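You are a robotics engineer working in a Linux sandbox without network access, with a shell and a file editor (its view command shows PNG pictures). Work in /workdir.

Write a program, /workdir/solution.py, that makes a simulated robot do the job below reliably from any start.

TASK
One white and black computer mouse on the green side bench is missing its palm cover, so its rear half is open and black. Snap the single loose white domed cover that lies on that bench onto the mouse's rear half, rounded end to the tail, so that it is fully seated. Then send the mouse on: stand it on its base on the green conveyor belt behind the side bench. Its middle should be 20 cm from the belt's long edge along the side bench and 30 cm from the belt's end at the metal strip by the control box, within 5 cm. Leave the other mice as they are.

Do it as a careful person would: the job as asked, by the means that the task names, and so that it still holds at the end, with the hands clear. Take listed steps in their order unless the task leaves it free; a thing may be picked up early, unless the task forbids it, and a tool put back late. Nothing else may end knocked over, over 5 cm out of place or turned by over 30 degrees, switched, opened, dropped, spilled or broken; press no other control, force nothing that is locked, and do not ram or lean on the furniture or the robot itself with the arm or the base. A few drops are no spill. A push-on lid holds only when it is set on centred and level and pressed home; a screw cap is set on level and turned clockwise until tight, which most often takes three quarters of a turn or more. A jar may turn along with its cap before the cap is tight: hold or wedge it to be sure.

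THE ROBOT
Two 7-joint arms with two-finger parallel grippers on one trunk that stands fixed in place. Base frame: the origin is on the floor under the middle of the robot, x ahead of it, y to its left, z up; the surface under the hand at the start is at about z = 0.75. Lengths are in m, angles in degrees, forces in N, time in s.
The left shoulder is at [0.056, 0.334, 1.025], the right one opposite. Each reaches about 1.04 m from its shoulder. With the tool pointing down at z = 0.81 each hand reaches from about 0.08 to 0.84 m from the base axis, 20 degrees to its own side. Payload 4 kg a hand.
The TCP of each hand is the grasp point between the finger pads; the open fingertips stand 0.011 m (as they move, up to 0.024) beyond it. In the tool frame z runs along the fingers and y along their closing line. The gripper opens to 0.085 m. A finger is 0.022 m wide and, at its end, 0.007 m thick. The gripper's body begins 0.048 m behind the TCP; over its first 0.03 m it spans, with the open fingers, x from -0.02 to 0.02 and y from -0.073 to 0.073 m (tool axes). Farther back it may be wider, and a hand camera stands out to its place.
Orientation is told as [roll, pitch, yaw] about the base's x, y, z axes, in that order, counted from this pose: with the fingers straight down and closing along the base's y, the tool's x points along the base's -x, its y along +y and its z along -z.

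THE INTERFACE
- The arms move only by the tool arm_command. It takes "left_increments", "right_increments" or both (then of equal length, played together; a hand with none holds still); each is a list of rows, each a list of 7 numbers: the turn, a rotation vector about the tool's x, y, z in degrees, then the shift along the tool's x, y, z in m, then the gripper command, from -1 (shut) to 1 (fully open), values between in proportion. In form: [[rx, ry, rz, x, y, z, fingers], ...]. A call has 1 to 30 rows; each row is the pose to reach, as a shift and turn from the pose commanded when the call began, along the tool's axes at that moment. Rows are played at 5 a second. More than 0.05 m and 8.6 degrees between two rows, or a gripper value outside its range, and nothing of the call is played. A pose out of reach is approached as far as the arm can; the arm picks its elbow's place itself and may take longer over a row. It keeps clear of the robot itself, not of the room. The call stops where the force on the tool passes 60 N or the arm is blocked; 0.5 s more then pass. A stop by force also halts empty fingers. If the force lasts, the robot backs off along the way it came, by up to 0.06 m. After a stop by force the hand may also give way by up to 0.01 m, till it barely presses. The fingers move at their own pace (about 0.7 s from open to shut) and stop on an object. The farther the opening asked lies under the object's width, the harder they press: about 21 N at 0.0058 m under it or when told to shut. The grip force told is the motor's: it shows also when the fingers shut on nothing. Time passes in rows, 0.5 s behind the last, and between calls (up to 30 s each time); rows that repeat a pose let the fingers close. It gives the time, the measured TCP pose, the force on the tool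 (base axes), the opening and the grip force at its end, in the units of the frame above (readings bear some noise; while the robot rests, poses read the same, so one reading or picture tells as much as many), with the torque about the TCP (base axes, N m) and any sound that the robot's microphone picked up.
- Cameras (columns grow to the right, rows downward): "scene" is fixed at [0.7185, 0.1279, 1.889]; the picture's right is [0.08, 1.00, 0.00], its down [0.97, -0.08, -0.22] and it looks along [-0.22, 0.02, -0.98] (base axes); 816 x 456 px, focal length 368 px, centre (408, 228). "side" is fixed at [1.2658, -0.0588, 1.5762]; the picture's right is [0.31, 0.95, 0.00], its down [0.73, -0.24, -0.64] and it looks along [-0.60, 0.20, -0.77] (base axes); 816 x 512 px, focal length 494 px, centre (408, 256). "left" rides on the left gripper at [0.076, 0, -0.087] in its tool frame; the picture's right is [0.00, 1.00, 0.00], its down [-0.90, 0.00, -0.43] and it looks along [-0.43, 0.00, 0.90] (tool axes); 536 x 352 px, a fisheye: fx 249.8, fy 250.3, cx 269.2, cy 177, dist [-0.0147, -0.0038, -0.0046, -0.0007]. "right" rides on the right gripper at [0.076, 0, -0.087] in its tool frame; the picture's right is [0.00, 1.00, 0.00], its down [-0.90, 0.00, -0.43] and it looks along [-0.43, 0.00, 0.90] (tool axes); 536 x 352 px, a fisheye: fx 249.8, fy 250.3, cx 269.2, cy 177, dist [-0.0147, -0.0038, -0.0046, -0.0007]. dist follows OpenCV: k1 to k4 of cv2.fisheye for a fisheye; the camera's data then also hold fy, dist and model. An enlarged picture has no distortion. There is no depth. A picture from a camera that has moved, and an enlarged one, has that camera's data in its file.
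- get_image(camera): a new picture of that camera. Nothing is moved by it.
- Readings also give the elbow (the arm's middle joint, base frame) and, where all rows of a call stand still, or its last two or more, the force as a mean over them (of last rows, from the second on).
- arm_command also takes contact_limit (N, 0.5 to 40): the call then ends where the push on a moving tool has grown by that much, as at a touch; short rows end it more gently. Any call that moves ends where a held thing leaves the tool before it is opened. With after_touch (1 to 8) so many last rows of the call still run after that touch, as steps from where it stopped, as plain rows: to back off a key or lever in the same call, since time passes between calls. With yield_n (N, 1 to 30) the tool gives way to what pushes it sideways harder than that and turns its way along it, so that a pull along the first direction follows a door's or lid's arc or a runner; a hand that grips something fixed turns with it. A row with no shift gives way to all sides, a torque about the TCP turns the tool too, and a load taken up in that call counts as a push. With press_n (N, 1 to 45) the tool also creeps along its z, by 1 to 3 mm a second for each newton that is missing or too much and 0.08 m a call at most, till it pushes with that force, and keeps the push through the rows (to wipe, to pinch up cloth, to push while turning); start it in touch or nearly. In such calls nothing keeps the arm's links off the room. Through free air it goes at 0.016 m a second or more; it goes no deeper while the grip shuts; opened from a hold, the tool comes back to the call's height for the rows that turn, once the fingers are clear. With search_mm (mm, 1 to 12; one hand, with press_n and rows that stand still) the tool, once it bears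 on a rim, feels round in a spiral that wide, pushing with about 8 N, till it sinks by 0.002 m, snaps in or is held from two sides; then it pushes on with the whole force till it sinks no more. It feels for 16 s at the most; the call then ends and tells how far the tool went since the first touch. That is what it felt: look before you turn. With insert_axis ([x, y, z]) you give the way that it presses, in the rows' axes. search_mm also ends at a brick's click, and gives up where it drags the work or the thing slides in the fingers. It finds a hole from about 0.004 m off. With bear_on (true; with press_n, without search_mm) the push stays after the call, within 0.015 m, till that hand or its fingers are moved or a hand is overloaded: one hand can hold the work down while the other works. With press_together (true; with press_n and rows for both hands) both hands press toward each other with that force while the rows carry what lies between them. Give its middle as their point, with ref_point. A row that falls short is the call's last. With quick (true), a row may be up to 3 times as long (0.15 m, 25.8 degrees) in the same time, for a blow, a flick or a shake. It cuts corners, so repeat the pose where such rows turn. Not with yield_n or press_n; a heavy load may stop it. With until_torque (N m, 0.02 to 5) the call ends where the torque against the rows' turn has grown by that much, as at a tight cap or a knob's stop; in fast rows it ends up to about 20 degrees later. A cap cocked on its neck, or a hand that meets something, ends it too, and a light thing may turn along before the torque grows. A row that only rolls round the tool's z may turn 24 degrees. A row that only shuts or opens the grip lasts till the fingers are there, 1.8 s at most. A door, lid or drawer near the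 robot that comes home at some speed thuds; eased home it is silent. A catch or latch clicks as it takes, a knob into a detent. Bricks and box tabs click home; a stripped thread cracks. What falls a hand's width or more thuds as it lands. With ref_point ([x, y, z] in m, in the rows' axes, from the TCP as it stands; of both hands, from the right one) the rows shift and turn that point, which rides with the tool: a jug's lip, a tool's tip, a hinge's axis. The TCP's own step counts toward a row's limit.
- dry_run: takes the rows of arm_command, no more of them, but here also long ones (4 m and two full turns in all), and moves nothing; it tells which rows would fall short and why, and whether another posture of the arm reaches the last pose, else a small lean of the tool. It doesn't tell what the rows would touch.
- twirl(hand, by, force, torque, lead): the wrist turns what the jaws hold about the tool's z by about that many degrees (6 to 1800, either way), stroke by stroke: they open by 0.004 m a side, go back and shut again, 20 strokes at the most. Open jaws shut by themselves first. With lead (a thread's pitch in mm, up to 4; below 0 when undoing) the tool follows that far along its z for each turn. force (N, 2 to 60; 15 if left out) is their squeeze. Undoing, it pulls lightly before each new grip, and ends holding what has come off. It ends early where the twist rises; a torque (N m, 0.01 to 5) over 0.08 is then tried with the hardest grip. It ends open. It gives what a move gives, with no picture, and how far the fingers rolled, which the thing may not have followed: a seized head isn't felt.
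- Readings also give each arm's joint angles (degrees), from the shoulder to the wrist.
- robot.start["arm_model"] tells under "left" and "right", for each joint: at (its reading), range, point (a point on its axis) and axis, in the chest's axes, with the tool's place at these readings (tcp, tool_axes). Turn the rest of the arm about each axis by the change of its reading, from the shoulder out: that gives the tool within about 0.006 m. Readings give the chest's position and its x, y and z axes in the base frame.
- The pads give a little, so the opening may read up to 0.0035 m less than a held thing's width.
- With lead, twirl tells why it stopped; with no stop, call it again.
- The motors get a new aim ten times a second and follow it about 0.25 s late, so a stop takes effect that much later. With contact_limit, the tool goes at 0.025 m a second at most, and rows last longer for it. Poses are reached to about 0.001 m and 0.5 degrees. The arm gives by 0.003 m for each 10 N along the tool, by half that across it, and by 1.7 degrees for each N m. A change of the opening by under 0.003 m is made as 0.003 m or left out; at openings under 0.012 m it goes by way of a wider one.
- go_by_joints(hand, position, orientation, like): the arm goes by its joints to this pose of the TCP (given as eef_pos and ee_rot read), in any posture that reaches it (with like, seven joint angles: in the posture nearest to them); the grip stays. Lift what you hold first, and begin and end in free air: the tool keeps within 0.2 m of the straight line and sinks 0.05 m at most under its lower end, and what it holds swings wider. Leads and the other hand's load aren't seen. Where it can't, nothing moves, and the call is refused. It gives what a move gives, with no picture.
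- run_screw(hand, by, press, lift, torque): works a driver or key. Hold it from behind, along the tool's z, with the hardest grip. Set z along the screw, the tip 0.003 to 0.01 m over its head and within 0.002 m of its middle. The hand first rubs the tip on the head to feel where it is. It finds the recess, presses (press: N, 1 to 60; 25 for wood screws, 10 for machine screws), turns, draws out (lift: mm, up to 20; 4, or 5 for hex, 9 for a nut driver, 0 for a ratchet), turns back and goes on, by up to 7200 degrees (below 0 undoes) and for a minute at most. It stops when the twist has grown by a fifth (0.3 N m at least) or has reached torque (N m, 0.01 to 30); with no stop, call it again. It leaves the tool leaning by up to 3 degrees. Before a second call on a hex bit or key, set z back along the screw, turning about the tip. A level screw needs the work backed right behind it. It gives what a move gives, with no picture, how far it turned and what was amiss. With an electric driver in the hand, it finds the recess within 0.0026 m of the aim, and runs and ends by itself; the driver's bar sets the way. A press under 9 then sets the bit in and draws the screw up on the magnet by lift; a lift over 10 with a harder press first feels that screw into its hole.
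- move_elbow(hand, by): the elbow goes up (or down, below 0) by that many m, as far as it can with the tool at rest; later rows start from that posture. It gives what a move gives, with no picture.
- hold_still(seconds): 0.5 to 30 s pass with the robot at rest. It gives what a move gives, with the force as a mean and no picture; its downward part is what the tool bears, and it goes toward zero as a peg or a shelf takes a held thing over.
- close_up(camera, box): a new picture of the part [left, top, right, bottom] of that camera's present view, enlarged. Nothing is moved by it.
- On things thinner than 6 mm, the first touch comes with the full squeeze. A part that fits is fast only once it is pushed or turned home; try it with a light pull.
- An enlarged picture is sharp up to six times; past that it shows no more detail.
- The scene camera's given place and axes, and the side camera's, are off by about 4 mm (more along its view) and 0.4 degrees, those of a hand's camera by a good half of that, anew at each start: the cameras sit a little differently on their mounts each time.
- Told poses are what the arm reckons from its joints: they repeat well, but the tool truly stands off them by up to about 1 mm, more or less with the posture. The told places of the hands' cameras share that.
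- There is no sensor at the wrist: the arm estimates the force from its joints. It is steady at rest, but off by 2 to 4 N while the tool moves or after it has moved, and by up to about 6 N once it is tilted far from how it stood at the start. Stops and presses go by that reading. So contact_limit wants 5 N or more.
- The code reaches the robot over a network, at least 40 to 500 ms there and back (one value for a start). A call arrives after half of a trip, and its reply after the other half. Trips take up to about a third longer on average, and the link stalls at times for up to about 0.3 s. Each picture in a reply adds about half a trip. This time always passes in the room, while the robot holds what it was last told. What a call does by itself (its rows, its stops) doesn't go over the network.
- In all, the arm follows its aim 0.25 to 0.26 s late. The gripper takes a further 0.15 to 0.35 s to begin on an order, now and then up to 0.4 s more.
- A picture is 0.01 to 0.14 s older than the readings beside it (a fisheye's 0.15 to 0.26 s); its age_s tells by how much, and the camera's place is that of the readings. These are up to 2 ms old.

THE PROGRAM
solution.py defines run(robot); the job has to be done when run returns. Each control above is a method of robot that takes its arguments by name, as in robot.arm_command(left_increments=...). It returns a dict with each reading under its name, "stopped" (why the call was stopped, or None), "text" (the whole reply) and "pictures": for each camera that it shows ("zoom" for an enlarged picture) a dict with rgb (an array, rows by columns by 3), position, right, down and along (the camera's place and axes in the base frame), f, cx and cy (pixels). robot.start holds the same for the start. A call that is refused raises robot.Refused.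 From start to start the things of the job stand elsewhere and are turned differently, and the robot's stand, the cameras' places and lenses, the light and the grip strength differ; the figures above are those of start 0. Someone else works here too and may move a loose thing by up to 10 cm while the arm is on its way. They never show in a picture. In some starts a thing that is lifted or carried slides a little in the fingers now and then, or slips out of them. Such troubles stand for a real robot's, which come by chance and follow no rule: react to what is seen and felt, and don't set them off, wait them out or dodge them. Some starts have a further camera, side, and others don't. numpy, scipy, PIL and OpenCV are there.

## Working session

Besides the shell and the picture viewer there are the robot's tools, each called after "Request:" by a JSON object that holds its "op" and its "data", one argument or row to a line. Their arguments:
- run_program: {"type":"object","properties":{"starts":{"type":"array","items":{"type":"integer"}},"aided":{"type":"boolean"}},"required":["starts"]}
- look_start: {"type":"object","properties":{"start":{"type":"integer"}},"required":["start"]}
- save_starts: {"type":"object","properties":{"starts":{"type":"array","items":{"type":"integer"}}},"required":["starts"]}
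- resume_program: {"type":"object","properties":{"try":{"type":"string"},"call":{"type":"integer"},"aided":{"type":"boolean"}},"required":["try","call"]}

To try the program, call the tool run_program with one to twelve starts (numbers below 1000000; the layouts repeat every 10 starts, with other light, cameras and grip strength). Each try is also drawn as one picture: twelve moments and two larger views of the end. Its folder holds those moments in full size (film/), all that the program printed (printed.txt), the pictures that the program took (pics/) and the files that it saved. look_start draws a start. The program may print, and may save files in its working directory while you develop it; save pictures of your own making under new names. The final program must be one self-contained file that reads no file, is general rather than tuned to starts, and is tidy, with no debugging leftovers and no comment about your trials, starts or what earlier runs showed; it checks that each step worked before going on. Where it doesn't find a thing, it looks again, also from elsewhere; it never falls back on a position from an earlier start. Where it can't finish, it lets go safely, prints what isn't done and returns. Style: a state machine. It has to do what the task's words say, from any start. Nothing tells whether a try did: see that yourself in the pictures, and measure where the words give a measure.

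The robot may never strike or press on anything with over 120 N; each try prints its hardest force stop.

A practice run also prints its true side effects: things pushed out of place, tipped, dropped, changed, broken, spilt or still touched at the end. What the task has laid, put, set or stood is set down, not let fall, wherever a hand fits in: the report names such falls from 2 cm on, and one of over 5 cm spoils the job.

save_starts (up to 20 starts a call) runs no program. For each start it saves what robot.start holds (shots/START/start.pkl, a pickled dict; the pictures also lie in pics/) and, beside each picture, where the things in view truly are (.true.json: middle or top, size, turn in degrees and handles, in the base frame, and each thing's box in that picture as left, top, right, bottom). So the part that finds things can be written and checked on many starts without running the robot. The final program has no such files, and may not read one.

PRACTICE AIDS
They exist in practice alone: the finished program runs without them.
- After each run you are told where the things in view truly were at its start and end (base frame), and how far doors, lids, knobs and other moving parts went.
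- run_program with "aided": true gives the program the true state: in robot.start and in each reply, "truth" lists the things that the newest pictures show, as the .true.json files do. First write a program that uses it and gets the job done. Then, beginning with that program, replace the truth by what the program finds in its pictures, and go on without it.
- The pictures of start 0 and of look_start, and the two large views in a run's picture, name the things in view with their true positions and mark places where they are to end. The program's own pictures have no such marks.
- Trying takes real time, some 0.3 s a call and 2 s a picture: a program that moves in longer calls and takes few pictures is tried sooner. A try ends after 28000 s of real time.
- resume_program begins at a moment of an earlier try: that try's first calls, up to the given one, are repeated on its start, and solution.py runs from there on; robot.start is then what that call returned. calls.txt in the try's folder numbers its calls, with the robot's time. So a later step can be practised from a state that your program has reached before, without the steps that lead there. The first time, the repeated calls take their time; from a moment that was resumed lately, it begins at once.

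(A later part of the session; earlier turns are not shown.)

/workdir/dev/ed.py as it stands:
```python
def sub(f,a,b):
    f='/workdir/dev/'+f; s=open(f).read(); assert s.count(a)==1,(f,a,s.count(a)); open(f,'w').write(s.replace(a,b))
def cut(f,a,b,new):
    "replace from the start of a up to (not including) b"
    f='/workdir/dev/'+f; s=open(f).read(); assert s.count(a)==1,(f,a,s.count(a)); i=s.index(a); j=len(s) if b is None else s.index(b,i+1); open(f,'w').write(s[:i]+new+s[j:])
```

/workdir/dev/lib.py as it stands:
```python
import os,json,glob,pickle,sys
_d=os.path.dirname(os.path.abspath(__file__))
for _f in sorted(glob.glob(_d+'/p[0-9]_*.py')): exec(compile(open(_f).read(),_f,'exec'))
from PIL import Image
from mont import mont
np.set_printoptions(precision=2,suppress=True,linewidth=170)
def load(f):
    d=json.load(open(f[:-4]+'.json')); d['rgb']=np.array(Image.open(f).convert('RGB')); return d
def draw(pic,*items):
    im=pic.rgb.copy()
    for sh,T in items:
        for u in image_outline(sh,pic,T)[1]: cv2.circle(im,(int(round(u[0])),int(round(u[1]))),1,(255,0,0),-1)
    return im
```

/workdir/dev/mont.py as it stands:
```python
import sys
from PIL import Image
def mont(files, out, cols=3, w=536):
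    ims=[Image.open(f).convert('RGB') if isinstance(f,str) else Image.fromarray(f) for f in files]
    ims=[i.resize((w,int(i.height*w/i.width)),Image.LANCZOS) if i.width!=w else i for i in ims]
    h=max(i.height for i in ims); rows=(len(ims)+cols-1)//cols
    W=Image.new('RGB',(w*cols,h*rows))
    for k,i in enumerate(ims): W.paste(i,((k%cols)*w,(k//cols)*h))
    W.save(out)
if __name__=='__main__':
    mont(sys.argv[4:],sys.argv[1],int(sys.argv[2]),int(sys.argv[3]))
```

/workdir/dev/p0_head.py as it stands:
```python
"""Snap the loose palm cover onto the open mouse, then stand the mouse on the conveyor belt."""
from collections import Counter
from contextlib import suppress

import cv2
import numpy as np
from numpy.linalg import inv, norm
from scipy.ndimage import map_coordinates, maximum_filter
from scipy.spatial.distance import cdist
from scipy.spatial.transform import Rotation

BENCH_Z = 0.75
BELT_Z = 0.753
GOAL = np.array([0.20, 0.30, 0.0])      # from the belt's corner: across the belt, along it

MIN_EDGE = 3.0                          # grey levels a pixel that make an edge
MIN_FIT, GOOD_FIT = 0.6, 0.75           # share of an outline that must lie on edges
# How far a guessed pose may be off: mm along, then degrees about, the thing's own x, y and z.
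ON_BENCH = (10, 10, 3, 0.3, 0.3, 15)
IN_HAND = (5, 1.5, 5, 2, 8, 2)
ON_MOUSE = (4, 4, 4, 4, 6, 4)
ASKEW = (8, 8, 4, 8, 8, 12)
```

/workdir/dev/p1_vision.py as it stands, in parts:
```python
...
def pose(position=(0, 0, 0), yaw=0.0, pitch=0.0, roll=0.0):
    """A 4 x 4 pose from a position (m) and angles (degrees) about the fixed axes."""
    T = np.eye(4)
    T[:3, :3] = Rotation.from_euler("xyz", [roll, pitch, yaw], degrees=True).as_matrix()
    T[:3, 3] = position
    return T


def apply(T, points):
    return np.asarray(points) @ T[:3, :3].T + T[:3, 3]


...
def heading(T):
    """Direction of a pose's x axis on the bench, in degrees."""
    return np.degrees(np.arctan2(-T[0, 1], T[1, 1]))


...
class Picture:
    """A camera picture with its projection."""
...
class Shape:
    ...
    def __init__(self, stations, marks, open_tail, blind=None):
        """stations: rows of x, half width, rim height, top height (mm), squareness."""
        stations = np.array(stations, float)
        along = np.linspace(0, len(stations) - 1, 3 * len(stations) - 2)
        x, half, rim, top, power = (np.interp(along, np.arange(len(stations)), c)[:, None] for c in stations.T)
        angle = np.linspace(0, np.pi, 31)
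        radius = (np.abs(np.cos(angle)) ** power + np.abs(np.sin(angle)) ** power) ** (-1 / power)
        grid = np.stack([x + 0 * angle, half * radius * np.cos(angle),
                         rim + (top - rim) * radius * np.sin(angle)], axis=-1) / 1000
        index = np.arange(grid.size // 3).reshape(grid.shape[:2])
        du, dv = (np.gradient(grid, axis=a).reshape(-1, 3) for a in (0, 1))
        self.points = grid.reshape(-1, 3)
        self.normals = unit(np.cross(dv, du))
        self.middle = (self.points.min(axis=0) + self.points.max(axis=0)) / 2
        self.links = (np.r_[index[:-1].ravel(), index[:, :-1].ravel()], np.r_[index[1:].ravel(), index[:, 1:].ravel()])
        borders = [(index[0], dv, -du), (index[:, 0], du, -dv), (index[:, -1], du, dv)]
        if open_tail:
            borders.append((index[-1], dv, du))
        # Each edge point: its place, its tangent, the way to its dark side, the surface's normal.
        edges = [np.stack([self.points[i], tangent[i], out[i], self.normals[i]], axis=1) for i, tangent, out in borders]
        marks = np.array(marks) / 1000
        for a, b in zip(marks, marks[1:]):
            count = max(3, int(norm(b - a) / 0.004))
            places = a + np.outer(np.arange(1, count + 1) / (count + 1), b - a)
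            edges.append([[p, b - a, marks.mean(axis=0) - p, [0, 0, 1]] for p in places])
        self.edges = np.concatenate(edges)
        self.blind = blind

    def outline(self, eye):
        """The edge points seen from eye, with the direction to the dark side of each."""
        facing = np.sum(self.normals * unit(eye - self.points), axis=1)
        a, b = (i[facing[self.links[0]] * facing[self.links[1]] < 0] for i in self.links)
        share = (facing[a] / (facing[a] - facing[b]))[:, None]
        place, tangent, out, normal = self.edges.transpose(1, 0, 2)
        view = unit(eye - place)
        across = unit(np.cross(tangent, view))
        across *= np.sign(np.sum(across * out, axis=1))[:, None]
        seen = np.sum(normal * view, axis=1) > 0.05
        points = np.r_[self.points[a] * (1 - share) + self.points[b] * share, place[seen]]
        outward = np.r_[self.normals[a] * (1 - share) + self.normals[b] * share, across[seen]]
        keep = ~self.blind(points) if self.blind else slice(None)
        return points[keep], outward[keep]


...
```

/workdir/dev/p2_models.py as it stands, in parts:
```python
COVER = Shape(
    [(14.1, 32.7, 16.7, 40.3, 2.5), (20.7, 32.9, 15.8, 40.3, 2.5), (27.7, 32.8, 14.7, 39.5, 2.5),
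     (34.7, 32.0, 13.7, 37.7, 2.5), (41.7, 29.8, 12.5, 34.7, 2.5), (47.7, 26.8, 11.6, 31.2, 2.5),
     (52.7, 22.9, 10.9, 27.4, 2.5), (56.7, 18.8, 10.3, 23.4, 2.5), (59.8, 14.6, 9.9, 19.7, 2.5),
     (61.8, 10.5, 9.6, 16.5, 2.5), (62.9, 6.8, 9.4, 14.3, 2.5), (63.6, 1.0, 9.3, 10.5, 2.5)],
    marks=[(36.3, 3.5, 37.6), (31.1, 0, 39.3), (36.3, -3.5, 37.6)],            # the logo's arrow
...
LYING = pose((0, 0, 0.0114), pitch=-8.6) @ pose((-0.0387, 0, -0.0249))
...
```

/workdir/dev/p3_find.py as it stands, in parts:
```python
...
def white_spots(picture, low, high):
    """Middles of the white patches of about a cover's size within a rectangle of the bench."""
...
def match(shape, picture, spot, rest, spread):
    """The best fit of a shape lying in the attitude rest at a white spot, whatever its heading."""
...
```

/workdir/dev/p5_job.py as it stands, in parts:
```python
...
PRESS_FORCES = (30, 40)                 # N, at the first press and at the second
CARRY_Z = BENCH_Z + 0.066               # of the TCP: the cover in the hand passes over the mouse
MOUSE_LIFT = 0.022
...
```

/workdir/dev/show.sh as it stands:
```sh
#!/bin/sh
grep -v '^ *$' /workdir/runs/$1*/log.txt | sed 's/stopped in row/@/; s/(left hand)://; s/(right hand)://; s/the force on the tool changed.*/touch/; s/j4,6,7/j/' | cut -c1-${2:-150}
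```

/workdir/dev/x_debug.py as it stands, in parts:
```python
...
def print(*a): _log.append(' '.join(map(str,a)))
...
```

Request:
{"op": "run_program", "data": {
  "starts": [31,32,33,34,35,36]
}}

```text
start 31: the program ran to its end; ended at 191 s after 91 calls; force stops 0; side effects: none; picture: runs/025_start31/film.png
truly, at the start (base frame, m): finished mouse middle [0.469, 0.036, 0.769], turned 98.0 degrees; conveyor belt top [0.83, 0.15, 0.753], turned -90.0 degrees; bag of light guides middle [0.455, 0.4, 0.798], turned -90.0 degrees; yellow thumb button middle [0.476, 0.068, 0.772], slid to -0.0 (shut 0.0, open 0.001); left mouse button middle [0.492, 0.058, 0.777], turned to -0.0 degrees (shut 0.0, open 1.0); yellow speed button middle [0.478, 0.037, 0.784], slid to -0.0 (shut 0.0, open 0.001); scroll wheel middle [0.503, 0.041, 0.774], turned to -0.0 degrees (shut 0.0, open 360.0); frosted light guide middle [0.458, 0.034, 0.778], turned 98.0 degrees; right mouse button middle [0.497, 0.022, 0.777], turned to -0.0 degrees (shut 0.0, open 1.0); white palm cover middle [0.44, -0.13, 0.762], turned -90.0 degrees; left mouse button middle [0.658, -0.124, 0.78], turned to -0.0 degrees (shut 0.0, open 1.0); frosted light guide middle [0.615, -0.315, 0.757], turned -81.0 degrees; scroll wheel middle [0.655, -0.104, 0.777], turned to -0.0 degrees (shut 0.0, open 360.0); yellow speed button middle [0.679, -0.111, 0.787], slid to -0.0 (shut 0.0, open 0.001); yellow thumb button middle [0.664, 0.43, 0.775], slid to -0.0 (shut 0.0, open 0.001); frosted light guide middle [0.63, -0.338, 0.759], turned 0.0 degrees
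truly, at the end (base frame, m): finished mouse middle [0.781, 0.052, 0.772], turned 68.0 degrees; conveyor belt top [0.83, 0.15, 0.753], turned -90.0 degrees; bag of light guides middle [0.455, 0.4, 0.798], turned -90.0 degrees; left mouse button middle [0.653, 0.445, 0.78], turned to -0.0 degrees (shut 0.0, open 1.0); right mouse button middle [0.66, 0.481, 0.78], turned to -0.0 degrees (shut 0.0, open 1.0); yellow speed button middle [0.673, 0.46, 0.787], slid to -0.0 (shut 0.0, open 0.001); left mouse button middle [0.654, 0.539, 0.78], turned to -0.0 degrees (shut 0.0, open 1.0); scroll wheel middle [0.65, 0.559, 0.777], turned to -0.0 degrees (shut 0.0, open 360.0); yellow speed button middle [0.674, 0.553, 0.787], slid to -0.0 (shut 0.0, open 0.001); frosted light guide middle [0.655, -0.364, 0.77], turned -180.0 degrees; loose-covered mouse middle [0.682, 0.458, 0.772], turned -101.0 degrees; frosted light guide middle [0.63, -0.338, 0.759], turned 0.0 degrees; right mouse button middle [0.662, 0.574, 0.78], turned to -0.0 degrees (shut 0.0, open 1.0); frosted light guide middle [0.656, -0.368, 0.761], turned -111.0 degrees; frosted light guide middle [0.648, -0.351, 0.76], turned -110.0 degrees; frosted light guide middle [0.615, -0.315, 0.757], turned -81.0 degrees
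truly, parts that move: yellow thumb button slides from 0 (shut) to 1 (open) mm: -0 at the start, -0 to -0 on the way, -0 at the end; left mouse button turns from 0 (shut) to 1 (open) degrees: -0 at the start, -0 to -0 on the way, -0 at the end; yellow speed button slides from 0 (shut) to 1 (open) mm: -0 at the start, -0 to -0 on the way, -0 at the end; scroll wheel turns from 0 (shut) to 360 (open) degrees: -0 at the start, -0 to -0 on the way, 0 at the end; right mouse button turns from 0 (shut) to 1 (open) degrees: -0 at the start, -0 to -0 on the way, -0 at the end; left mouse button turns from 0 (shut) to 1 (open) degrees: -0 at the start, -0 to -0 on the way, -0 at the end; scroll wheel turns from 0 (shut) to 360 (open) degrees: -0 at the start, -0 to -0 on the way, -0 at the end; scroll wheel turns from 0 (shut) to 360 (open) degrees: -0 at the start, -0 to -0 on the way, -0 at the end
mode 0
Done: the cover is seated and the mouse stands on the belt.
locate_belt survey pickC alignC setC inspect pressC inspect pickM survey pickM survey pickM placeM checkM

start 32: the program ran to its end; ended at 139 s after 87 calls; force stops 0; side effects: none; picture: runs/025_start32/film.png
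truly, at the start (base frame, m): finished mouse middle [0.53, 0.085, 0.769], turned 31.0 degrees; conveyor belt top [0.83, 0.2, 0.753], turned -90.0 degrees; white palm cover middle [0.44, -0.08, 0.762], turned -90.0 degrees; left mouse button middle [0.658, -0.074, 0.78], turned to -0.0 degrees (shut 0.0, open 1.0); scroll wheel middle [0.655, -0.054, 0.777], turned to -0.0 degrees (shut 0.0, open 360.0); yellow speed button middle [0.679, -0.061, 0.787], slid to -0.0 (shut 0.0, open 0.001); right mouse button middle [0.668, -0.039, 0.78], turned to -0.0 degrees (shut 0.0, open 1.0); frosted light guide middle [0.699, -0.066, 0.781], turned -105.0 degrees; frosted light guide middle [0.615, -0.265, 0.757], turned -81.0 degrees; finished mouse middle [0.688, -0.063, 0.772], turned -105.0 degrees; right mouse button middle [0.528, 0.053, 0.777], turned to -0.0 degrees (shut 0.0, open 1.0); bag of light guides middle [0.455, 0.45, 0.798], turned -90.0 degrees; scroll wheel middle [0.547, 0.056, 0.774], turned to -0.0 degrees (shut 0.0, open 360.0); yellow speed button middle [0.535, 0.077, 0.784], slid to -0.0 (shut 0.0, open 0.001); white palm cover middle [0.726, -0.073, 0.777], turned -105.0 degrees; frosted light guide middle [0.643, -0.275, 0.752], turned -157.0 degrees
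truly, at the end (base frame, m): finished mouse middle [0.775, 0.098, 0.772], turned 72.0 degrees; conveyor belt top [0.83, 0.2, 0.753], turned -90.0 degrees; bag of light guides middle [0.455, 0.45, 0.798], turned -90.0 degrees; left mouse button middle [0.653, 0.495, 0.78], turned to -0.0 degrees (shut 0.0, open 1.0); scroll wheel middle [0.649, 0.514, 0.777], turned to -0.0 degrees (shut 0.0, open 360.0); yellow speed button middle [0.673, 0.51, 0.787], slid to -0.0 (shut 0.0, open 0.001); right mouse button middle [0.66, 0.531, 0.78], turned to -0.0 degrees (shut 0.0, open 1.0); frosted light guide middle [0.693, 0.506, 0.781], turned -101.0 degrees; left mouse button middle [0.654, 0.589, 0.78], turned to -0.0 degrees (shut 0.0, open 1.0); loose-covered mouse middle [0.682, 0.508, 0.772], turned -101.0 degrees; scroll wheel middle [0.65, 0.609, 0.777], turned to -0.0 degrees (shut 0.0, open 360.0); frosted light guide middle [0.655, -0.314, 0.77], turned -180.0 degrees; yellow speed button middle [0.674, 0.603, 0.787], slid to -0.0 (shut 0.0, open 0.001); frosted light guide middle [0.656, -0.318, 0.761], turned -111.0 degrees; frosted light guide middle [0.63, -0.288, 0.759], turned 0.0 degrees; frosted light guide middle [0.67, -0.325, 0.762], turned -8.0 degrees
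truly, parts that move: left mouse button turns from 0 (shut) to 1 (open) degrees: -0 at the start, -0 to -0 on the way, -0 at the end; scroll wheel turns from 0 (shut) to 360 (open) degrees: -0 at the start, -0 to -0 on the way, -0 at the end; yellow speed button slides from 0 (shut) to 1 (open) mm: -0 at the start, -0 to -0 on the way, -0 at the end; right mouse button turns from 0 (shut) to 1 (open) degrees: -0 at the start, -0 to -0 on the way, -0 at the end; right mouse button turns from 0 (shut) to 1 (open) degrees: -0 at the start, -0 to -0 on the way, -0 at the end; scroll wheel turns from 0 (shut) to 360 (open) degrees: -0 at the start, -0 to -0 on the way, 0 at the end; left mouse button turns from 0 (shut) to 1 (open) degrees: -0 at the start, -0 to -0 on the way, -0 at the end; scroll wheel turns from 0 (shut) to 360 (open) degrees: -0 at the start, -0 to -0 on the way, -0 at the end
mode 0
Done: the cover is seated and the mouse stands on the belt.
locate_belt survey pickC alignC setC inspect pressC inspect pickM survey pickM placeM checkM

start 33: the program ran to its end; ended at 205 s after 135 calls; force stops 0; side effects: none; picture: runs/025_start33/film.png
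truly, at the start (base frame, m): finished mouse middle [0.536, 0.053, 0.769], turned -152.0 degrees; conveyor belt top [0.83, 0.2, 0.753], turned -90.0 degrees; right mouse button middle [0.54, 0.085, 0.777], turned to -0.0 degrees (shut 0.0, open 1.0); scroll wheel middle [0.52, 0.084, 0.774], turned to -0.0 degrees (shut 0.0, open 360.0); yellow speed button middle [0.532, 0.062, 0.784], slid to -0.0 (shut 0.0, open 0.001); left mouse button middle [0.508, 0.068, 0.777], turned to -0.0 degrees (shut 0.0, open 1.0); frosted light guide middle [0.541, 0.044, 0.778], turned -152.0 degrees; yellow thumb button middle [0.503, 0.05, 0.772], slid to -0.0 (shut 0.0, open 0.001); frosted light guide middle [0.615, -0.265, 0.757], turned -81.0 degrees; frosted light guide middle [0.63, -0.288, 0.759], turned 0.0 degrees; white palm cover middle [0.44, -0.08, 0.762], turned -90.0 degrees; frosted light guide middle [0.645, -0.289, 0.758], turned -134.0 degrees; frosted light guide middle [0.655, -0.314, 0.77], turned -180.0 degrees; frosted light guide middle [0.643, -0.275, 0.752], turned -157.0 degrees; frosted light guide middle [0.648, -0.301, 0.76], turned -110.0 degrees; frosted light guide middle [0.656, -0.318, 0.761], turned -111.0 degrees
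truly, at the end (base frame, m): finished mouse middle [0.783, 0.093, 0.772], turned -108.0 degrees; conveyor belt top [0.83, 0.2, 0.753], turned -90.0 degrees; bag of light guides middle [0.455, 0.45, 0.798], turned -90.0 degrees; left mouse button middle [0.653, 0.495, 0.78], turned to -0.0 degrees (shut 0.0, open 1.0); scroll wheel middle [0.649, 0.514, 0.777], turned to -0.0 degrees (shut 0.0, open 360.0); yellow speed button middle [0.673, 0.51, 0.787], slid to -0.0 (shut 0.0, open 0.001); yellow thumb button middle [0.664, 0.48, 0.775], slid to -0.0 (shut 0.0, open 0.001); right mouse button middle [0.66, 0.531, 0.78], turned to -0.0 degrees (shut 0.0, open 1.0); frosted light guide middle [0.693, 0.506, 0.781], turned -101.0 degrees; left mouse button middle [0.654, 0.589, 0.78], turned to -0.0 degrees (shut 0.0, open 1.0); loose-covered mouse middle [0.682, 0.508, 0.772], turned -101.0 degrees; yellow thumb button middle [0.664, 0.573, 0.775], slid to -0.0 (shut 0.0, open 0.001); scroll wheel middle [0.65, 0.609, 0.777], turned to -0.0 degrees (shut 0.0, open 360.0); yellow speed button middle [0.674, 0.603, 0.787], slid to -0.0 (shut 0.0, open 0.001); frosted light guide middle [0.655, -0.314, 0.77], turned -180.0 degrees; frosted light guide middle [0.656, -0.318, 0.761], turned -111.0 degrees
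truly, parts that move: right mouse button turns from 0 (shut) to 1 (open) degrees: -0 at the start, -0 to -0 on the way, -0 at the end; scroll wheel turns from 0 (shut) to 360 (open) degrees: -0 at the start, -0 to -0 on the way, -0 at the end; yellow speed button slides from 0 (shut) to 1 (open) mm: -0 at the start, -0 to -0 on the way, -0 at the end; left mouse button turns from 0 (shut) to 1 (open) degrees: -0 at the start, -0 to -0 on the way, -0 at the end; yellow thumb button slides from 0 (shut) to 1 (open) mm: -0 at the start, -0 to -0 on the way, -0 at the end; left mouse button turns from 0 (shut) to 1 (open) degrees: -0 at the start, -0 to -0 on the way, -0 at the end; scroll wheel turns from 0 (shut) to 360 (open) degrees: -0 at the start, -0 to -0 on the way, -0 at the end; left mouse button turns from 0 (shut) to 1 (open) degrees: -0 at the start, -0 to -0 on the way, -0 at the end
mode 1
Done: the cover is seated and the mouse stands on the belt.
locate_belt survey pickC alignC layC_aside survey pickC alignC setC inspect pressC inspect seekC survey inspect pressC inspect pullC inspect pickM placeM checkM

start 34: the program ran to its end; ended at 145 s after 87 calls; force stops 0; side effects: none; picture: runs/025_start34/film.png
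truly, at the start (base frame, m): finished mouse middle [0.506, 0.143, 0.769], turned -125.0 degrees; conveyor belt top [0.83, 0.25, 0.753], turned -90.0 degrees; frosted light guide middle [0.615, -0.215, 0.757], turned -81.0 degrees; frosted light guide middle [0.63, -0.238, 0.759], turned 0.0 degrees; bag of light guides middle [0.455, 0.5, 0.798], turned -90.0 degrees; frosted light guide middle [0.643, -0.225, 0.752], turned -157.0 degrees; frosted light guide middle [0.645, -0.239, 0.758], turned -134.0 degrees; frosted light guide middle [0.655, -0.264, 0.77], turned -180.0 degrees; white palm cover middle [0.44, -0.03, 0.762], turned -90.0 degrees; right mouse button middle [0.495, 0.173, 0.777], turned to -0.0 degrees (shut 0.0, open 1.0); frosted light guide middle [0.648, -0.251, 0.76], turned -110.0 degrees; frosted light guide middle [0.67, -0.252, 0.767], turned 52.0 degrees; frosted light guide middle [0.656, -0.268, 0.761], turned -111.0 degrees; yellow speed button middle [0.499, 0.148, 0.784], slid to -0.0 (shut 0.0, open 0.001); scroll wheel middle [0.478, 0.162, 0.774], turned to -0.0 degrees (shut 0.0, open 360.0); left mouse button middle [0.658, -0.024, 0.78], turned to -0.0 degrees (shut 0.0, open 1.0)
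truly, at the end (base frame, m): finished mouse middle [0.775, 0.154, 0.772], turned -104.0 degrees; conveyor belt top [0.83, 0.25, 0.753], turned -90.0 degrees; bag of light guides middle [0.455, 0.5, 0.798], turned -90.0 degrees; left mouse button middle [0.653, 0.545, 0.78], turned to -0.0 degrees (shut 0.0, open 1.0); scroll wheel middle [0.649, 0.564, 0.777], turned to -0.0 degrees (shut 0.0, open 360.0); yellow speed button middle [0.673, 0.56, 0.787], slid to -0.0 (shut 0.0, open 0.001); right mouse button middle [0.66, 0.581, 0.78], turned to -0.0 degrees (shut 0.0, open 1.0); frosted light guide middle [0.693, 0.556, 0.781], turned -101.0 degrees; loose-covered mouse middle [0.682, 0.558, 0.772], turned -101.0 degrees; left mouse button middle [0.654, 0.639, 0.78], turned to -0.0 degrees (shut 0.0, open 1.0); white palm cover middle [0.72, 0.551, 0.777], turned -101.0 degrees; scroll wheel middle [0.65, 0.659, 0.777], turned to -0.0 degrees (shut 0.0, open 360.0); yellow speed button middle [0.674, 0.653, 0.787], slid to -0.0 (shut 0.0, open 0.001); frosted light guide middle [0.655, -0.264, 0.77], turned -180.0 degrees; frosted light guide middle [0.656, -0.268, 0.761], turned -111.0 degrees; frosted light guide middle [0.67, -0.275, 0.762], turned -8.0 degrees
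truly, parts that move: right mouse button turns from 0 (shut) to 1 (open) degrees: -0 at the start, -0 to -0 on the way, -0 at the end; yellow speed button slides from 0 (shut) to 1 (open) mm: -0 at the start, -0 to -0 on the way, -0 at the end; scroll wheel turns from 0 (shut) to 360 (open) degrees: -0 at the start, -0 to -0 on the way, -0 at the end; left mouse button turns from 0 (shut) to 1 (open) degrees: -0 at the start, -0 to -0 on the way, -0 at the end; left mouse button turns from 0 (shut) to 1 (open) degrees: -0 at the start, -0 to -0 on the way, -0 at the end; scroll wheel turns from 0 (shut) to 360 (open) degrees: -0 at the start, -0 to -0 on the way, -0 at the end; yellow thumb button slides from 0 (shut) to 1 (open) mm: -0 at the start, -0 to -0 on the way, -0 at the end; left mouse button turns from 0 (shut) to 1 (open) degrees: -0 at the start, -0 to -0 on the way, -0 at the end
mode 0
Done: the cover is seated and the mouse stands on the belt.
locate_belt survey pickC alignC setC inspect pressC inspect pickM survey pickM placeM checkM

start 35: the program ran to its end; ended at 142 s after 88 calls; force stops 0; side effects: none; picture: runs/025_start35/film.png
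truly, at the start (base frame, m): finished mouse middle [0.565, 0.064, 0.769], turned 59.0 degrees; conveyor belt top [0.88, 0.2, 0.753], turned -90.0 degrees; white palm cover middle [0.49, -0.08, 0.762], turned -90.0 degrees; frosted light guide middle [0.665, -0.266, 0.757], turned -81.0 degrees; frosted light guide middle [0.68, -0.288, 0.759], turned 0.0 degrees; frosted light guide middle [0.693, -0.275, 0.752], turned -157.0 degrees; frosted light guide middle [0.695, -0.289, 0.758], turned -134.0 degrees; frosted light guide middle [0.698, -0.301, 0.76], turned -110.0 degrees; frosted light guide middle [0.705, -0.314, 0.77], turned -180.0 degrees; bag of light guides middle [0.505, 0.45, 0.798], turned -90.0 degrees; frosted light guide middle [0.706, -0.318, 0.761], turned -111.0 degrees; left mouse button middle [0.708, -0.074, 0.78], turned to -0.0 degrees (shut 0.0, open 1.0); frosted light guide middle [0.72, -0.302, 0.767], turned 52.0 degrees; yellow thumb button middle [0.718, -0.09, 0.775], slid to -0.0 (shut 0.0, open 0.001); frosted light guide middle [0.555, 0.07, 0.778], turned 59.0 degrees; scroll wheel middle [0.705, -0.054, 0.777], turned to -0.0 degrees (shut 0.0, open 360.0)
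truly, at the end (base frame, m): finished mouse middle [0.825, 0.106, 0.772], turned 74.0 degrees; conveyor belt top [0.88, 0.2, 0.753], turned -90.0 degrees; bag of light guides middle [0.505, 0.45, 0.798], turned -90.0 degrees; left mouse button middle [0.703, 0.495, 0.78], turned to -0.0 degrees (shut 0.0, open 1.0); scroll wheel middle [0.699, 0.514, 0.777], turned to -0.0 degrees (shut 0.0, open 360.0); yellow speed button middle [0.723, 0.51, 0.787], slid to -0.0 (shut 0.0, open 0.001); right mouse button middle [0.71, 0.531, 0.78], turned to -0.0 degrees (shut 0.0, open 1.0); left mouse button middle [0.704, 0.589, 0.78], turned to -0.0 degrees (shut 0.0, open 1.0); frosted light guide middle [0.743, 0.506, 0.781], turned -101.0 degrees; loose-covered mouse middle [0.732, 0.508, 0.772], turned -101.0 degrees; scroll wheel middle [0.7, 0.609, 0.777], turned to -0.0 degrees (shut 0.0, open 360.0); frosted light guide middle [0.705, -0.314, 0.77], turned -180.0 degrees; frosted light guide middle [0.68, -0.288, 0.759], turned 0.0 degrees; yellow speed button middle [0.724, 0.603, 0.787], slid to -0.0 (shut 0.0, open 0.001); frosted light guide middle [0.706, -0.318, 0.761], turned -111.0 degrees; frosted light guide middle [0.698, -0.301, 0.76], turned -110.0 degrees
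truly, parts that move: left mouse button turns from 0 (shut) to 1 (open) degrees: -0 at the start, -0 to -0 on the way, -0 at the end; yellow thumb button slides from 0 (shut) to 1 (open) mm: -0 at the start, -0 to -0 on the way, -0 at the end; scroll wheel turns from 0 (shut) to 360 (open) degrees: -0 at the start, -0 to -0 on the way, -0 at the end; left mouse button turns from 0 (shut) to 1 (open) degrees: -0 at the start, -0 to -0 on the way, -0 at the end; scroll wheel turns from 0 (shut) to 360 (open) degrees: -0 at the start, -0 to -0 on the way, -0 at the end; yellow speed button slides from 0 (shut) to 1 (open) mm: -0 at the start, -0 to -0 on the way, -0 at the end; right mouse button turns from 0 (shut) to 1 (open) degrees: -0 at the start, -0 to -0 on the way, -0 at the end; left mouse button turns from 0 (shut) to 1 (open) degrees: -0 at the start, -0 to -0 on the way, -0 at the end
mode 0
Done: the cover is seated and the mouse stands on the belt.
locate_belt survey pickC alignC survey alignC setC inspect pressC inspect pickM survey pickM placeM checkM

start 36: the program ran to its end; ended at 146 s after 90 calls; force stops 0; side effects: none; picture: runs/025_start36/film.png
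truly, at the start (base frame, m): finished mouse middle [0.566, 0.001, 0.769], turned 63.0 degrees; conveyor belt top [0.88, 0.15, 0.753], turned -90.0 degrees; frosted light guide middle [0.665, -0.315, 0.757], turned -81.0 degrees; frosted light guide middle [0.68, -0.338, 0.759], turned 0.0 degrees; white palm cover middle [0.49, -0.13, 0.762], turned -90.0 degrees; frosted light guide middle [0.693, -0.325, 0.752], turned -157.0 degrees; frosted light guide middle [0.695, -0.339, 0.758], turned -134.0 degrees; frosted light guide middle [0.698, -0.351, 0.76], turned -110.0 degrees; frosted light guide middle [0.705, -0.364, 0.77], turned -179.0 degrees; frosted light guide middle [0.706, -0.368, 0.761], turned -111.0 degrees; frosted light guide middle [0.72, -0.352, 0.767], turned 52.0 degrees; frosted light guide middle [0.712, -0.374, 0.754], turned -131.0 degrees; frosted light guide middle [0.72, -0.374, 0.762], turned -8.0 degrees; left mouse button middle [0.708, -0.124, 0.78], turned to -0.0 degrees (shut 0.0, open 1.0); frosted light guide middle [0.75, -0.342, 0.766], turned -148.0 degrees; frosted light guide middle [0.737, -0.365, 0.763], turned 95.0 degrees
truly, at the end (base frame, m): finished mouse middle [0.818, 0.049, 0.772], turned 69.0 degrees; conveyor belt top [0.88, 0.15, 0.753], turned -90.0 degrees; bag of light guides middle [0.505, 0.401, 0.798], turned -90.0 degrees; scroll wheel middle [0.698, 0.465, 0.777], turned to -0.0 degrees (shut 0.0, open 360.0); left mouse button middle [0.703, 0.445, 0.78], turned to -0.0 degrees (shut 0.0, open 1.0); right mouse button middle [0.71, 0.481, 0.78], turned to -0.0 degrees (shut 0.0, open 1.0); yellow speed button middle [0.723, 0.46, 0.787], slid to -0.0 (shut 0.0, open 0.001); left mouse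 button middle [0.703, 0.539, 0.78], turned to -0.0 degrees (shut 0.0, open 1.0); yellow thumb button middle [0.714, 0.43, 0.775], slid to -0.0 (shut 0.0, open 0.001); scroll wheel middle [0.7, 0.559, 0.777], turned to -0.0 degrees (shut 0.0, open 360.0); yellow thumb button middle [0.714, 0.523, 0.775], slid to -0.0 (shut 0.0, open 0.001); frosted light guide middle [0.68, -0.338, 0.759], turned 0.0 degrees; yellow speed button middle [0.724, 0.553, 0.787], slid to -0.0 (shut 0.0, open 0.001); frosted light guide middle [0.705, -0.364, 0.77], turned -179.0 degrees; frosted light guide middle [0.743, 0.456, 0.781], turned -101.0 degrees; frosted light guide middle [0.665, -0.315, 0.757], turned -81.0 degrees
truly, parts that move: left mouse button turns from 0 (shut) to 1 (open) degrees: -0 at the start, -0 to -0 on the way, -0 at the end; scroll wheel turns from 0 (shut) to 360 (open) degrees: -0 at the start, -0 to -0 on the way, -0 at the end; left mouse button turns from 0 (shut) to 1 (open) degrees: -0 at the start, -0 to -0 on the way, -0 at the end; right mouse button turns from 0 (shut) to 1 (open) degrees: -0 at the start, -0 to -0 on the way, -0 at the end; yellow speed button slides from 0 (shut) to 1 (open) mm: -0 at the start, -0 to -0 on the way, -0 at the end; left mouse button turns from 0 (shut) to 1 (open) degrees: -0 at the start, -0 to -0 on the way, -0 at the end; yellow thumb button slides from 0 (shut) to 1 (open) mm: -0 at the start, -0 to -0 on the way, -0 at the end; scroll wheel turns from 0 (shut) to 360 (open) degrees: -0 at the start, -0 to -0 on the way, -0 at the end
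mode 0
Done: the cover is seated and the mouse stands on the belt.
locate_belt survey pickC alignC survey alignC setC inspect pressC inspect pickM survey pickM placeM checkM
```

```bash
cd /workdir; dev/show.sh 025_start31 135 | sed -n '/ST pick_mouse/,/ST place/p' | grep -v ' mv '; python3 dev/an.py 025; dev/show.sh 025_start33 135 | sed -n '/ST pull/,/ST pick_m/p;/ST lay/,/ST sur/p'
```

```text
ST pick_mouse
  ms nose 0.00 [369.7 8.3 750.0|0.0 0.0 -172.4] d [ 0. -0.  0.]
  pick_out - -
ST survey
  pick_out - [467.7 37.9 731.0|0.0 -8.6 -171.2]
  pick_out [471.1 36.1 750.0|0.0 0.0 -172.8] -
ST pick_mouse
  ms nose 0.81 [465.2 36.6 750.3|0.0 -0.1 -171.6] d [ 5.7 -2.   0.3]
  ms nose 0.88 [465.4 36.6 749.1|-0.0 0.1 -171.6] d [-0.2  0.1 -0.9]
FAULT place_mouse
ST survey
  pick_out [568.1 43.5 750.0|0.0 0.0 -171.3] -
ST pick_mouse
  ms nose 0.87 [561.0 43.1 754.6|-0.2 0.3 -171.5] d [ 7.3 -0.5  4.8]
  ms nose 0.79 [561.0 43.1 749.1|-0.4 0.6 -171.5] d [ 0.2  0.2 -0.5]
ST place_mouse
31 32N gap65.1 c0.76 n0.00 -0.1,0.5,1.1 -0.2,0.2,1.3 -0.2,0.1,-0.0 align_:n0.05(2,-8,0) pick_m:n0.00(0,-0,0)
32 35N gap65.3 c0.76 n0.00 -0.4,-0.3,1.7 -0.5,-0.0,1.4 -0.5,0.0,0.3 align_:n0.00(0,-0,0) pick_m:n0.00(0,0,0)
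33 27N gap65.1 c0.00 n0.00 -0.8,0.7,2.3 -0.4,0.5,2.1 -0.0,-0.0,-0.0 -0.4,0.1,0.8 -0.3,0.0,0.5 pick_c:c0.08(10,-0,-4) inspec:n0.00(-0,0,0) seek_c:c0.00(-0,-0,-0)
34 31N gap64.4 c0.69 n0.00 0.1,-0.0,1.5 1.1,-0.1,1.5 0.5,-0.3,-0.1 align_:SHORT align_:n0.00(0,0,0) pick_m:n0.00(0,0,0)
35 23N gap65.7 c0.63 n0.00 -0.0,0.9,3.4 -0.9,-0.2,1.4 -0.3,-0.1,-0.1 align_:c0.63(0,-2,-1) align_:n0.00(0,0,0) pick_m:n0.05(4,-1,3)
36 20N gap65.3 c0.69 n0.00 -0.7,0.2,2.1 -0.4,0.2,1.9 -0.3,0.1,1.0 align_:n0.00(0,0,0) pick_m:n0.00(0,0,0) pick_m:n0.40(-7,1,3)
ST lay_cover_aside
  mv r t27 3 [550.5 27.0 816.7|-0.8 9.0 -62.1] F [-1.2  0.1 -1.2] g65.5/28 j 15 58 -37 67 24 63 70 roll 52   
  mv r t30 10 [454.5 -88.5 815.9|-0.2 0.2 -0.1] F [ 0.4  0.5 -0.6] g65.5/28 j 2 48 -49 100 44 53 111 roll 118   
  mv r t32 10 [455.0 -88.1 775.2|-0.2 0.2 -0.1] F [-0.3 -0.2  1.3] g65.5/28 j 4 52 -45 101 48 49 108 roll 118 c  
  mv r t35 18 [454.2 -88.1 768.1|-0.2 0.2 -0.1] F [-0.1 -0.1  1.8] g65.5/27 j 4 52 -44 102 48 48 107 roll 118 c @ 12  touch
  mv r t37 2 [454.2 -88.2 768.1|-0.1 0.2 0.2] F [0.  0.9 0.4] g85.1/0 j 4 52 -44 102 48 48 108 roll 118   
  mv r t39 6 [454.3 -88.4 813.0|-0.1 0.1 0.2] F [-0.5  0.7 -0.3] g85.1/0 j 2 48 -48 100 44 53 111 roll 118   
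ST survey
ST pull_cover
  mv r t140 4 [549.7 27.8 880.1|0.0 8.1 -61.1] F [-0.4 -0.1 -0.5] g85.1/0 j 15 54 -39 64 24 70 70 roll 53   
  ms cover 0.98 [537.0 51.3 750.4|-0.1 -0.6 -61.5] d [ 0.3 -0.4  0.4]
  mv r t142 4 [553.3 22.1 822.4|-0.1 8.1 -61.6] F [-0.1  0.7 -0.6] g85.1/0 j 15 57 -37 67 25 63 70 roll 53   
  ms cover 0.94 [537.2 51.7 750.2|-0.1 -0.6 -61.5] d [-0.2  0.5 -0.2]
  mv r t144 2 [553.1 23.2 824.1|0.0 8.1 -61.6] F [-0.9  0.6 -1.1] g85.1/0 j 15 57 -37 67 25 63 70 roll 53   
  mv r t147 12 [550.4 27.1 783.1|-0.2 7.6 -61.6] F [-0.4  0.5 -0.1] g85.1/0 j 16 60 -35 69 27 58 69 roll 52 c  
  mv r t149 2 [550.7 26.8 783.3|-0.1 7.6 -61.6] F [-0.6  0.1  0.5] g65.1/28 j 16 60 -35 69 27 58 69 roll 52   
  mv r t151 6 [550.3 26.7 791.1|-0.1 7.6 -61.6] F [-0.7 -0.3 -1.7] g65.1/28 j 16 60 -35 68 26 59 69 roll 52   
  ms nose 0.82 [535.7 51.0 757.9|-0.3 -0.3 -61.1] d [-0.3 -0.9  3.8]
  mv r t152 2 [550.3 26.6 790.9|-0.1 7.6 -61.6] F [-0.7 -0.4 -1.6] g65.1/27 j 16 60 -35 68 26 59 69 roll 52 c  
  mv r t155 17 [550.8 27.1 783.3|-0.1 7.7 -61.6] F [-0.7  0.3  0.5] g65.1/28 j 16 60 -35 69 26 58 69 roll 52 c @ 13  touch
  mv r t157 2 [550.8 27.1 783.3|-0.1 7.7 -61.6] F [-0.8  0.4  0.1] g84.9/0 j 16 60 -35 69 26 58 69 roll 52   
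  mv r t158 6 [553.6 22.3 828.2|-0.1 7.7 -61.6] F [-0.6 -0.1 -0.2] g84.9/0 j 15 57 -36 67 25 63 70 roll 53   
ST inspect
  mv r t160 2 [550.4 26.6 827.3|-0.3 8.6 -60.7] F [-0.9  0.  -1. ] g84.9/0 j 15 57 -37 67 25 64 71 roll 53   
  ms nose 0.87 [536.3 51.4 750.1|-0.2 0.0 -61.1] d [-0.1 -0.2  0.2]
  ms cover 0.89 [536.7 51.6 750.0|-0.2 -0.6 -61.8] d [-0.3 -0.   0.4]
  both True [-0.3 -0.   0.4] [ 0.  -0.6 -0.7]
ST pick_mouse
```

```bash
cd /workdir; dev/show.sh 025_start34 220 | sed -n '/FAULT align/,/ST inspect/p' | head -22; dev/show.sh 025_start35 135 | sed -n '/FAULT align/,/ST press/p'; dev/show.sh 025_start36 135 | sed -n '/FAULT place/,/ST place/p' | grep -v ' mv '
```

```text
FAULT align_cover
ST align_cover
  mv r t47 5 [425.1 -29.7 816.0|0.0 -0.3 0.0] F [-0.5  0.6 -1.8] g65.2/31 j 16 44 -38 98 35 49 111 roll 110   
  mv r t51 16 [536.4 208.5 816.1|0.1 7.8 -30.2] F [-1.4 -0.1 -1.2] g64.4/28 j 45 82 -31 3 24 97 103 roll 71   ['right hand out of reach, approached as far as the arm can: row 15 (row 15: joint 4 at its end (1 is at the s
  ms cover 0.71 [514.8 222.2 776.7|0.3 -6.3 -31.1] d [-1.  -0.2 -2.1]
  ms nose 0.00 [521.3 239.6 750.0|0.0 0.0 -32.5] d [0. 0. 0.]
  pick_out [503.6 144.9 750.0|0.0 0.0 -35.0] -
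  mv r t54 6 [527.6 128.1 816.0|-0.1 14.1 -34.4] F [ 1.6 -0.8  0. ] g64.4/28 j 28 66 -31 44 15 77 99 roll 71   
  ms cover 0.75 [503.5 145.7 779.3|-0.4 -0.1 -35.1] d [-0.2  0.4 -0.2]
  ms nose 0.82 [504.3 144.8 749.5|-0.0 0.1 -34.8] d [ 0.7  0.2 -0.5]
  mv r t55 2 [528.7 126.4 804.8|0.3 14.5 -33.8] F [ 0.1 -2.3  1.4] g64.4/28 j 28 67 -32 45 15 75 100 roll 72   
  ms cover 0.69 [504.4 144.4 769.4|0.1 0.4 -34.7] d [-0.1  0.   1. ]
  ms nose 0.89 [504.6 144.6 750.1|-0.0 0.1 -34.8] d [0.3 0.  0.1]
ST set_cover
  mv r t57 5 [529.1 127.5 793.0|0.3 14.5 -33.8] F [ 1.2  0.8 -0.3] g64.4/28 j 28 68 -31 45 15 74 100 roll 72   
  mv r t60 12 [528.8 127.3 787.0|0.0 13.8 -34.4] F [-0.1 -0.9 -0.4] g64.4/29 j 28 68 -31 46 16 73 99 roll 71 c @ 12  touch
  ms nose 0.86 [504.6 144.8 749.7|0.1 -0.0 -34.7] d [-0.1  0.1 -0.3]
  ms cover 0.75 [504.9 144.8 751.3|0.3 -0.3 -34.8] d [ 0.3 -0.3  0. ]
  both True [ 0.1 -0.   1.5] [ 0.3 -0.3 -0.1]
  mv r t62 2 [528.8 127.4 787.0|0.0 13.8 -34.4] F [ 0.  -0.7 -1.4] g85.2/0 j 28 68 -31 46 16 73 99 roll 71   
  mv r t64 6 [537.4 121.6 830.2|0.1 13.8 -34.4] F [ 0.  -0.1 -0.4] g85.2/0 j 28 66 -31 42 15 79 100 roll 72   
ST inspect
FAULT align_cover
ST align_cover
  mv l t34 5 [478.1 -80.9 814.8|0.2 -0.4 -0.4] F [-2.1  0.7 -1.7] g65.7/24 j 25 57 -42 72 39 65 110 roll -106   
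  mv l t40 24 [580.7 -17.1 816.2|-0.1 8.7 159.9] F [-1.7  2.4 -2.9] g65.7/23 j 34 50 -2 75 5 48 -18 roll 44   
  ms cover 0.63 [606.2 -27.8 781.7|6.5 -0.9 159.1] d [ 0.4 -1.9 -0.8]
  ms nose 0.00 [607.4 -25.8 750.0|0.0 0.0 160.1] d [0. 0. 0.]
  pick_out - -
ST survey
  mv l t43 6 [580.7 -16.9 880.5|-0.1 8.8 159.8] F [-1.1  3.  -2.1] g65.7/23 j 33 45 -3 71 5 56 -17 roll 44   
  mv l t47 15 [494.0 116.4 953.2|0.4 -0.3 63.6] F [-1.3  3.7 -1.2] g65.7/23 j 6 32 -33 85 18 68 74 roll -60   
  pick_out [563.8 63.9 750.0|0.0 0.0 148.7] -
ST align_cover
  mv l t51 14 [539.1 74.8 816.5|-6.7 9.8 148.2] F [-0.9  4.6 -2.7] g65.7/22 j 32 40 0 96 12 35 -9 roll 28   
  ms cover 0.75 [564.7 61.4 784.4|2.6 2.6 147.9] d [ 0.5 -0.5  0.1]
  ms nose 0.88 [564.7 64.9 749.4|-0.1 -0.0 148.7] d [-0.4 -1.3 -0.6]
  mv l t53 2 [538.5 75.8 801.3|-9.2 7.5 148.6] F [-0.7  0.6 -2.4] g65.7/23 j 35 43 3 94 13 37 -12 roll 28   
  ms cover 0.73 [563.8 64.2 768.8|0.2 0.3 148.4] d [-0.1  0.2  0.6]
  ms nose 0.82 [564.4 64.7 749.8|0.0 0.1 148.8] d [ 0.2  0.2 -0.2]
ST set_cover
  mv l t55 5 [539.1 76.4 790.3|-9.3 7.0 149.1] F [-2.3  3.  -1.5] g65.7/23 j 35 44 3 94 13 36 -13 roll 28   
  mv l t58 12 [539.1 75.3 786.0|-9.1 7.2 148.9] F [-1.8  3.1 -1.3] g65.7/23 j 35 44 3 94 13 35 -12 roll 28 c @ 9  touch
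  ms nose 0.88 [564.6 64.9 750.0|0.0 -0.0 148.8] d [-0.1 -0.3 -0. ]
  ms cover 0.77 [564.1 64.1 753.4|0.2 -0.0 148.8] d [0.3 0.3 0. ]
  both True [-0.   0.9  3.4] [ 0.2 -0.  -0. ]
  mv l t60 2 [539.6 77.2 786.8|-9.5 7.4 149.0] F [-0.7  3.9 -0.9] g85.3/0 j 35 44 3 94 13 35 -13 roll 28   
  mv l t62 6 [530.2 73.1 830.5|-9.5 7.5 148.9] F [-2.3  3.4 -3. ] g85.3/0 j 36 40 3 94 13 40 -13 roll 29   
ST inspect
  mv l t63 3 [541.5 78.9 827.3|0.0 8.6 149.2] F [-1.1  2.3 -1. ] g85.3/0 j 23 40 -6 94 6 38 -1 roll 27   
  ms nose 0.79 [564.8 64.7 750.0|0.1 0.2 148.6] d [-0.1  0.2  0.2]
  ms cover 0.88 [565.5 64.6 751.1|-0.0 -0.3 148.6] d [-0.9 -0.2  1.4]
  both True [-0.9 -0.2  1.4] [-0.1 -0.5 -0. ]
ST press_cover
FAULT place_mouse
ST survey
  pick_out [637.3 9.9 750.0|0.0 0.0 153.3] -
ST pick_mouse
  ms nose 0.40 [643.0 5.1 753.1|-0.0 -0.0 154.2] d [-7.3  1.3  3.1]
  pick_out [646.3 11.0 750.0|0.0 0.0 153.6] -
  ms nose 0.91 [645.8 11.1 752.5|-0.1 -0.0 153.8] d [0.5 0.1 2.4]
ST place_mouse
```

```bash
cd /workdir/dev; cat > /tmp/e4.py <<'E'
import sys; sys.path.insert(0,'/workdir/dev')
from ed import *
sub('p0_head.py','IN_HAND = (5, 1.5, 5, 2, 8, 2)','IN_HAND = (5, 2, 5, 4, 8, 2)')
sub('p5_job.py','BENCH_Z + 0.066 ','BENCH_Z + 0.072 ')
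f='p1_vision.py'
sub(f,'''        marks = np.array(marks) / 1000
''','''        self.border_count = sum(map(len, edges))
        marks = np.array(marks) / 1000
''')
sub(f,'''        seen = np.sum(normal * view, axis=1) > 0.05
''','''        seen = np.sum(normal * view, axis=1) > 0.05
        if eye[2] < 0:                  # from the hollow side, the other borders show and no marks
            seen = ~seen & (np.arange(len(seen)) < self.border_count)
''')
E
python3 /tmp/e4.py; cat > /tmp/t2.py <<'E'
import sys,time; sys.path.insert(0,'/workdir/dev')
from lib import *
P=COVER.points
for tilt in (156,):
    R=pose(pitch=tilt); q=apply(R,P); print(tilt,q.min(0)*1e3,q.max(0)*1e3)
R=pose(pitch=156); q=apply(R,P); c=(q.min(0)+q.max(0))/2
UP=pose((-c[0],0,-q[:,2].min()))@R
print(UP, apply(UP,[[.0141,0,.0167],[.0277,0,.0147],[.0636,0,.0093],[.0141,0,.0403]])*1e3)
ims=[]
d='/workdir/runs/018_start24/pics/'
for f in sorted(glob.glob(d+'*.png'))[-8:]+sorted(glob.glob('/workdir/runs/004_start0/pics/*.png'))[-3:]:
    pic=Picture(load(f)); out=[]
    for spot in white_spots(pic,(.33,-.15),(.6,.25)):
        a,sa=match(COVER,pic,spot,LYING,ON_BENCH); b,sb=match(COVER,pic,spot,UP,ON_BENCH)
        if max(sa,sb)>.4: out.append('%s up %.2f inv %.2f h%s'%((spot*1e3).round(),sa,sb,b is not None and round(heading(b))))
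        if sb>.5 and 'zoom' in f: ims+= [draw(pic,(COVER,b))]
    print(f[-24:],out)
if ims: mont(ims[-3:],'/tmp/m.png',3,420)
E
python3 /tmp/t2.py; grep -h -A8 '"white palm cover"' /workdir/runs/018_start24/pics/02*.json | head -0; cat /workdir/runs/018_start24/printed.txt
```

```text
156 [-54.32 -32.9  -48.66] [  3.51  32.9  -20.99]
[[-0.91  0.    0.41  0.03]
 [ 0.    1.    0.    0.  ]
 [-0.41  0.   -0.91  0.05]
 [ 0.    0.    0.    1.  ]] [[ 19.32   0.    27.67]
 [  6.08   0.    23.97]
 [-28.91   0.    14.3 ]
 [ 28.91   0.     6.11]]
tart24/pics/004_side.png ['[492. 171.] up 0.49 inv 0.47 h-9', '[450. -24.] up 0.76 inv 0.57 h-46']
tart24/pics/005_zoom.png ['[450. -24.] up 0.83 inv 0.43 h-47']
tart24/pics/006_zoom.png ['[435. -24.] up 0.94 inv 0.55 h44', '[471. 147.] up 0.54 inv 0.45 h-135']
tart24/pics/009_zoom.png ['[432. -33.] up 0.87 inv 0.09 h-59']
tart24/pics/011_zoom.png ['[432. -33.] up 0.91 inv 0.17 h177']
tart24/pics/022_zoom.png ['[495.  21.] up 0.38 inv 0.74 h-172']
art24/pics/023_scene.png ['[501.  24.] up 0.56 inv 0.71 h-174', '[336. 102.] up 0.52 inv 0.61 h142', '[333. -60.] up 0.41 inv 0.48 h-29', '[489. 171.] up 0.50 inv 0.55 h59', '[414.  24.] up 0.41 inv 0.48 h-16']
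art24/pics/024_right.png ['[492.  24.] up 0.50 inv 0.83 h-172', '[591. -87.] up 0.34 inv 0.45 h-2', '[336. -12.] up 0.00 inv 0.47 h-180', '[543. 216.] up 0.00 inv 0.49 h0', '[546. -33.] up 0.00 inv 0.51 h0']
start0/pics/047_zoom.png []
start0/pics/048_left.png ['[492. 108.] up 0.48 inv 0.38 h-100', '[378. 132.] up 0.39 inv 0.80 h-141', '[561. 198.] up 0.00 inv 0.54 h0']
start0/pics/049_zoom.png ['[375. 132.] up 0.27 inv 0.59 h-141']
drop 0.7 0.034 (array([  61.2, -113.8,    9.7]), np.float64(-136.0), 156)
Done: the cover is seated and the mouse stands on the belt.
survey pickC
```

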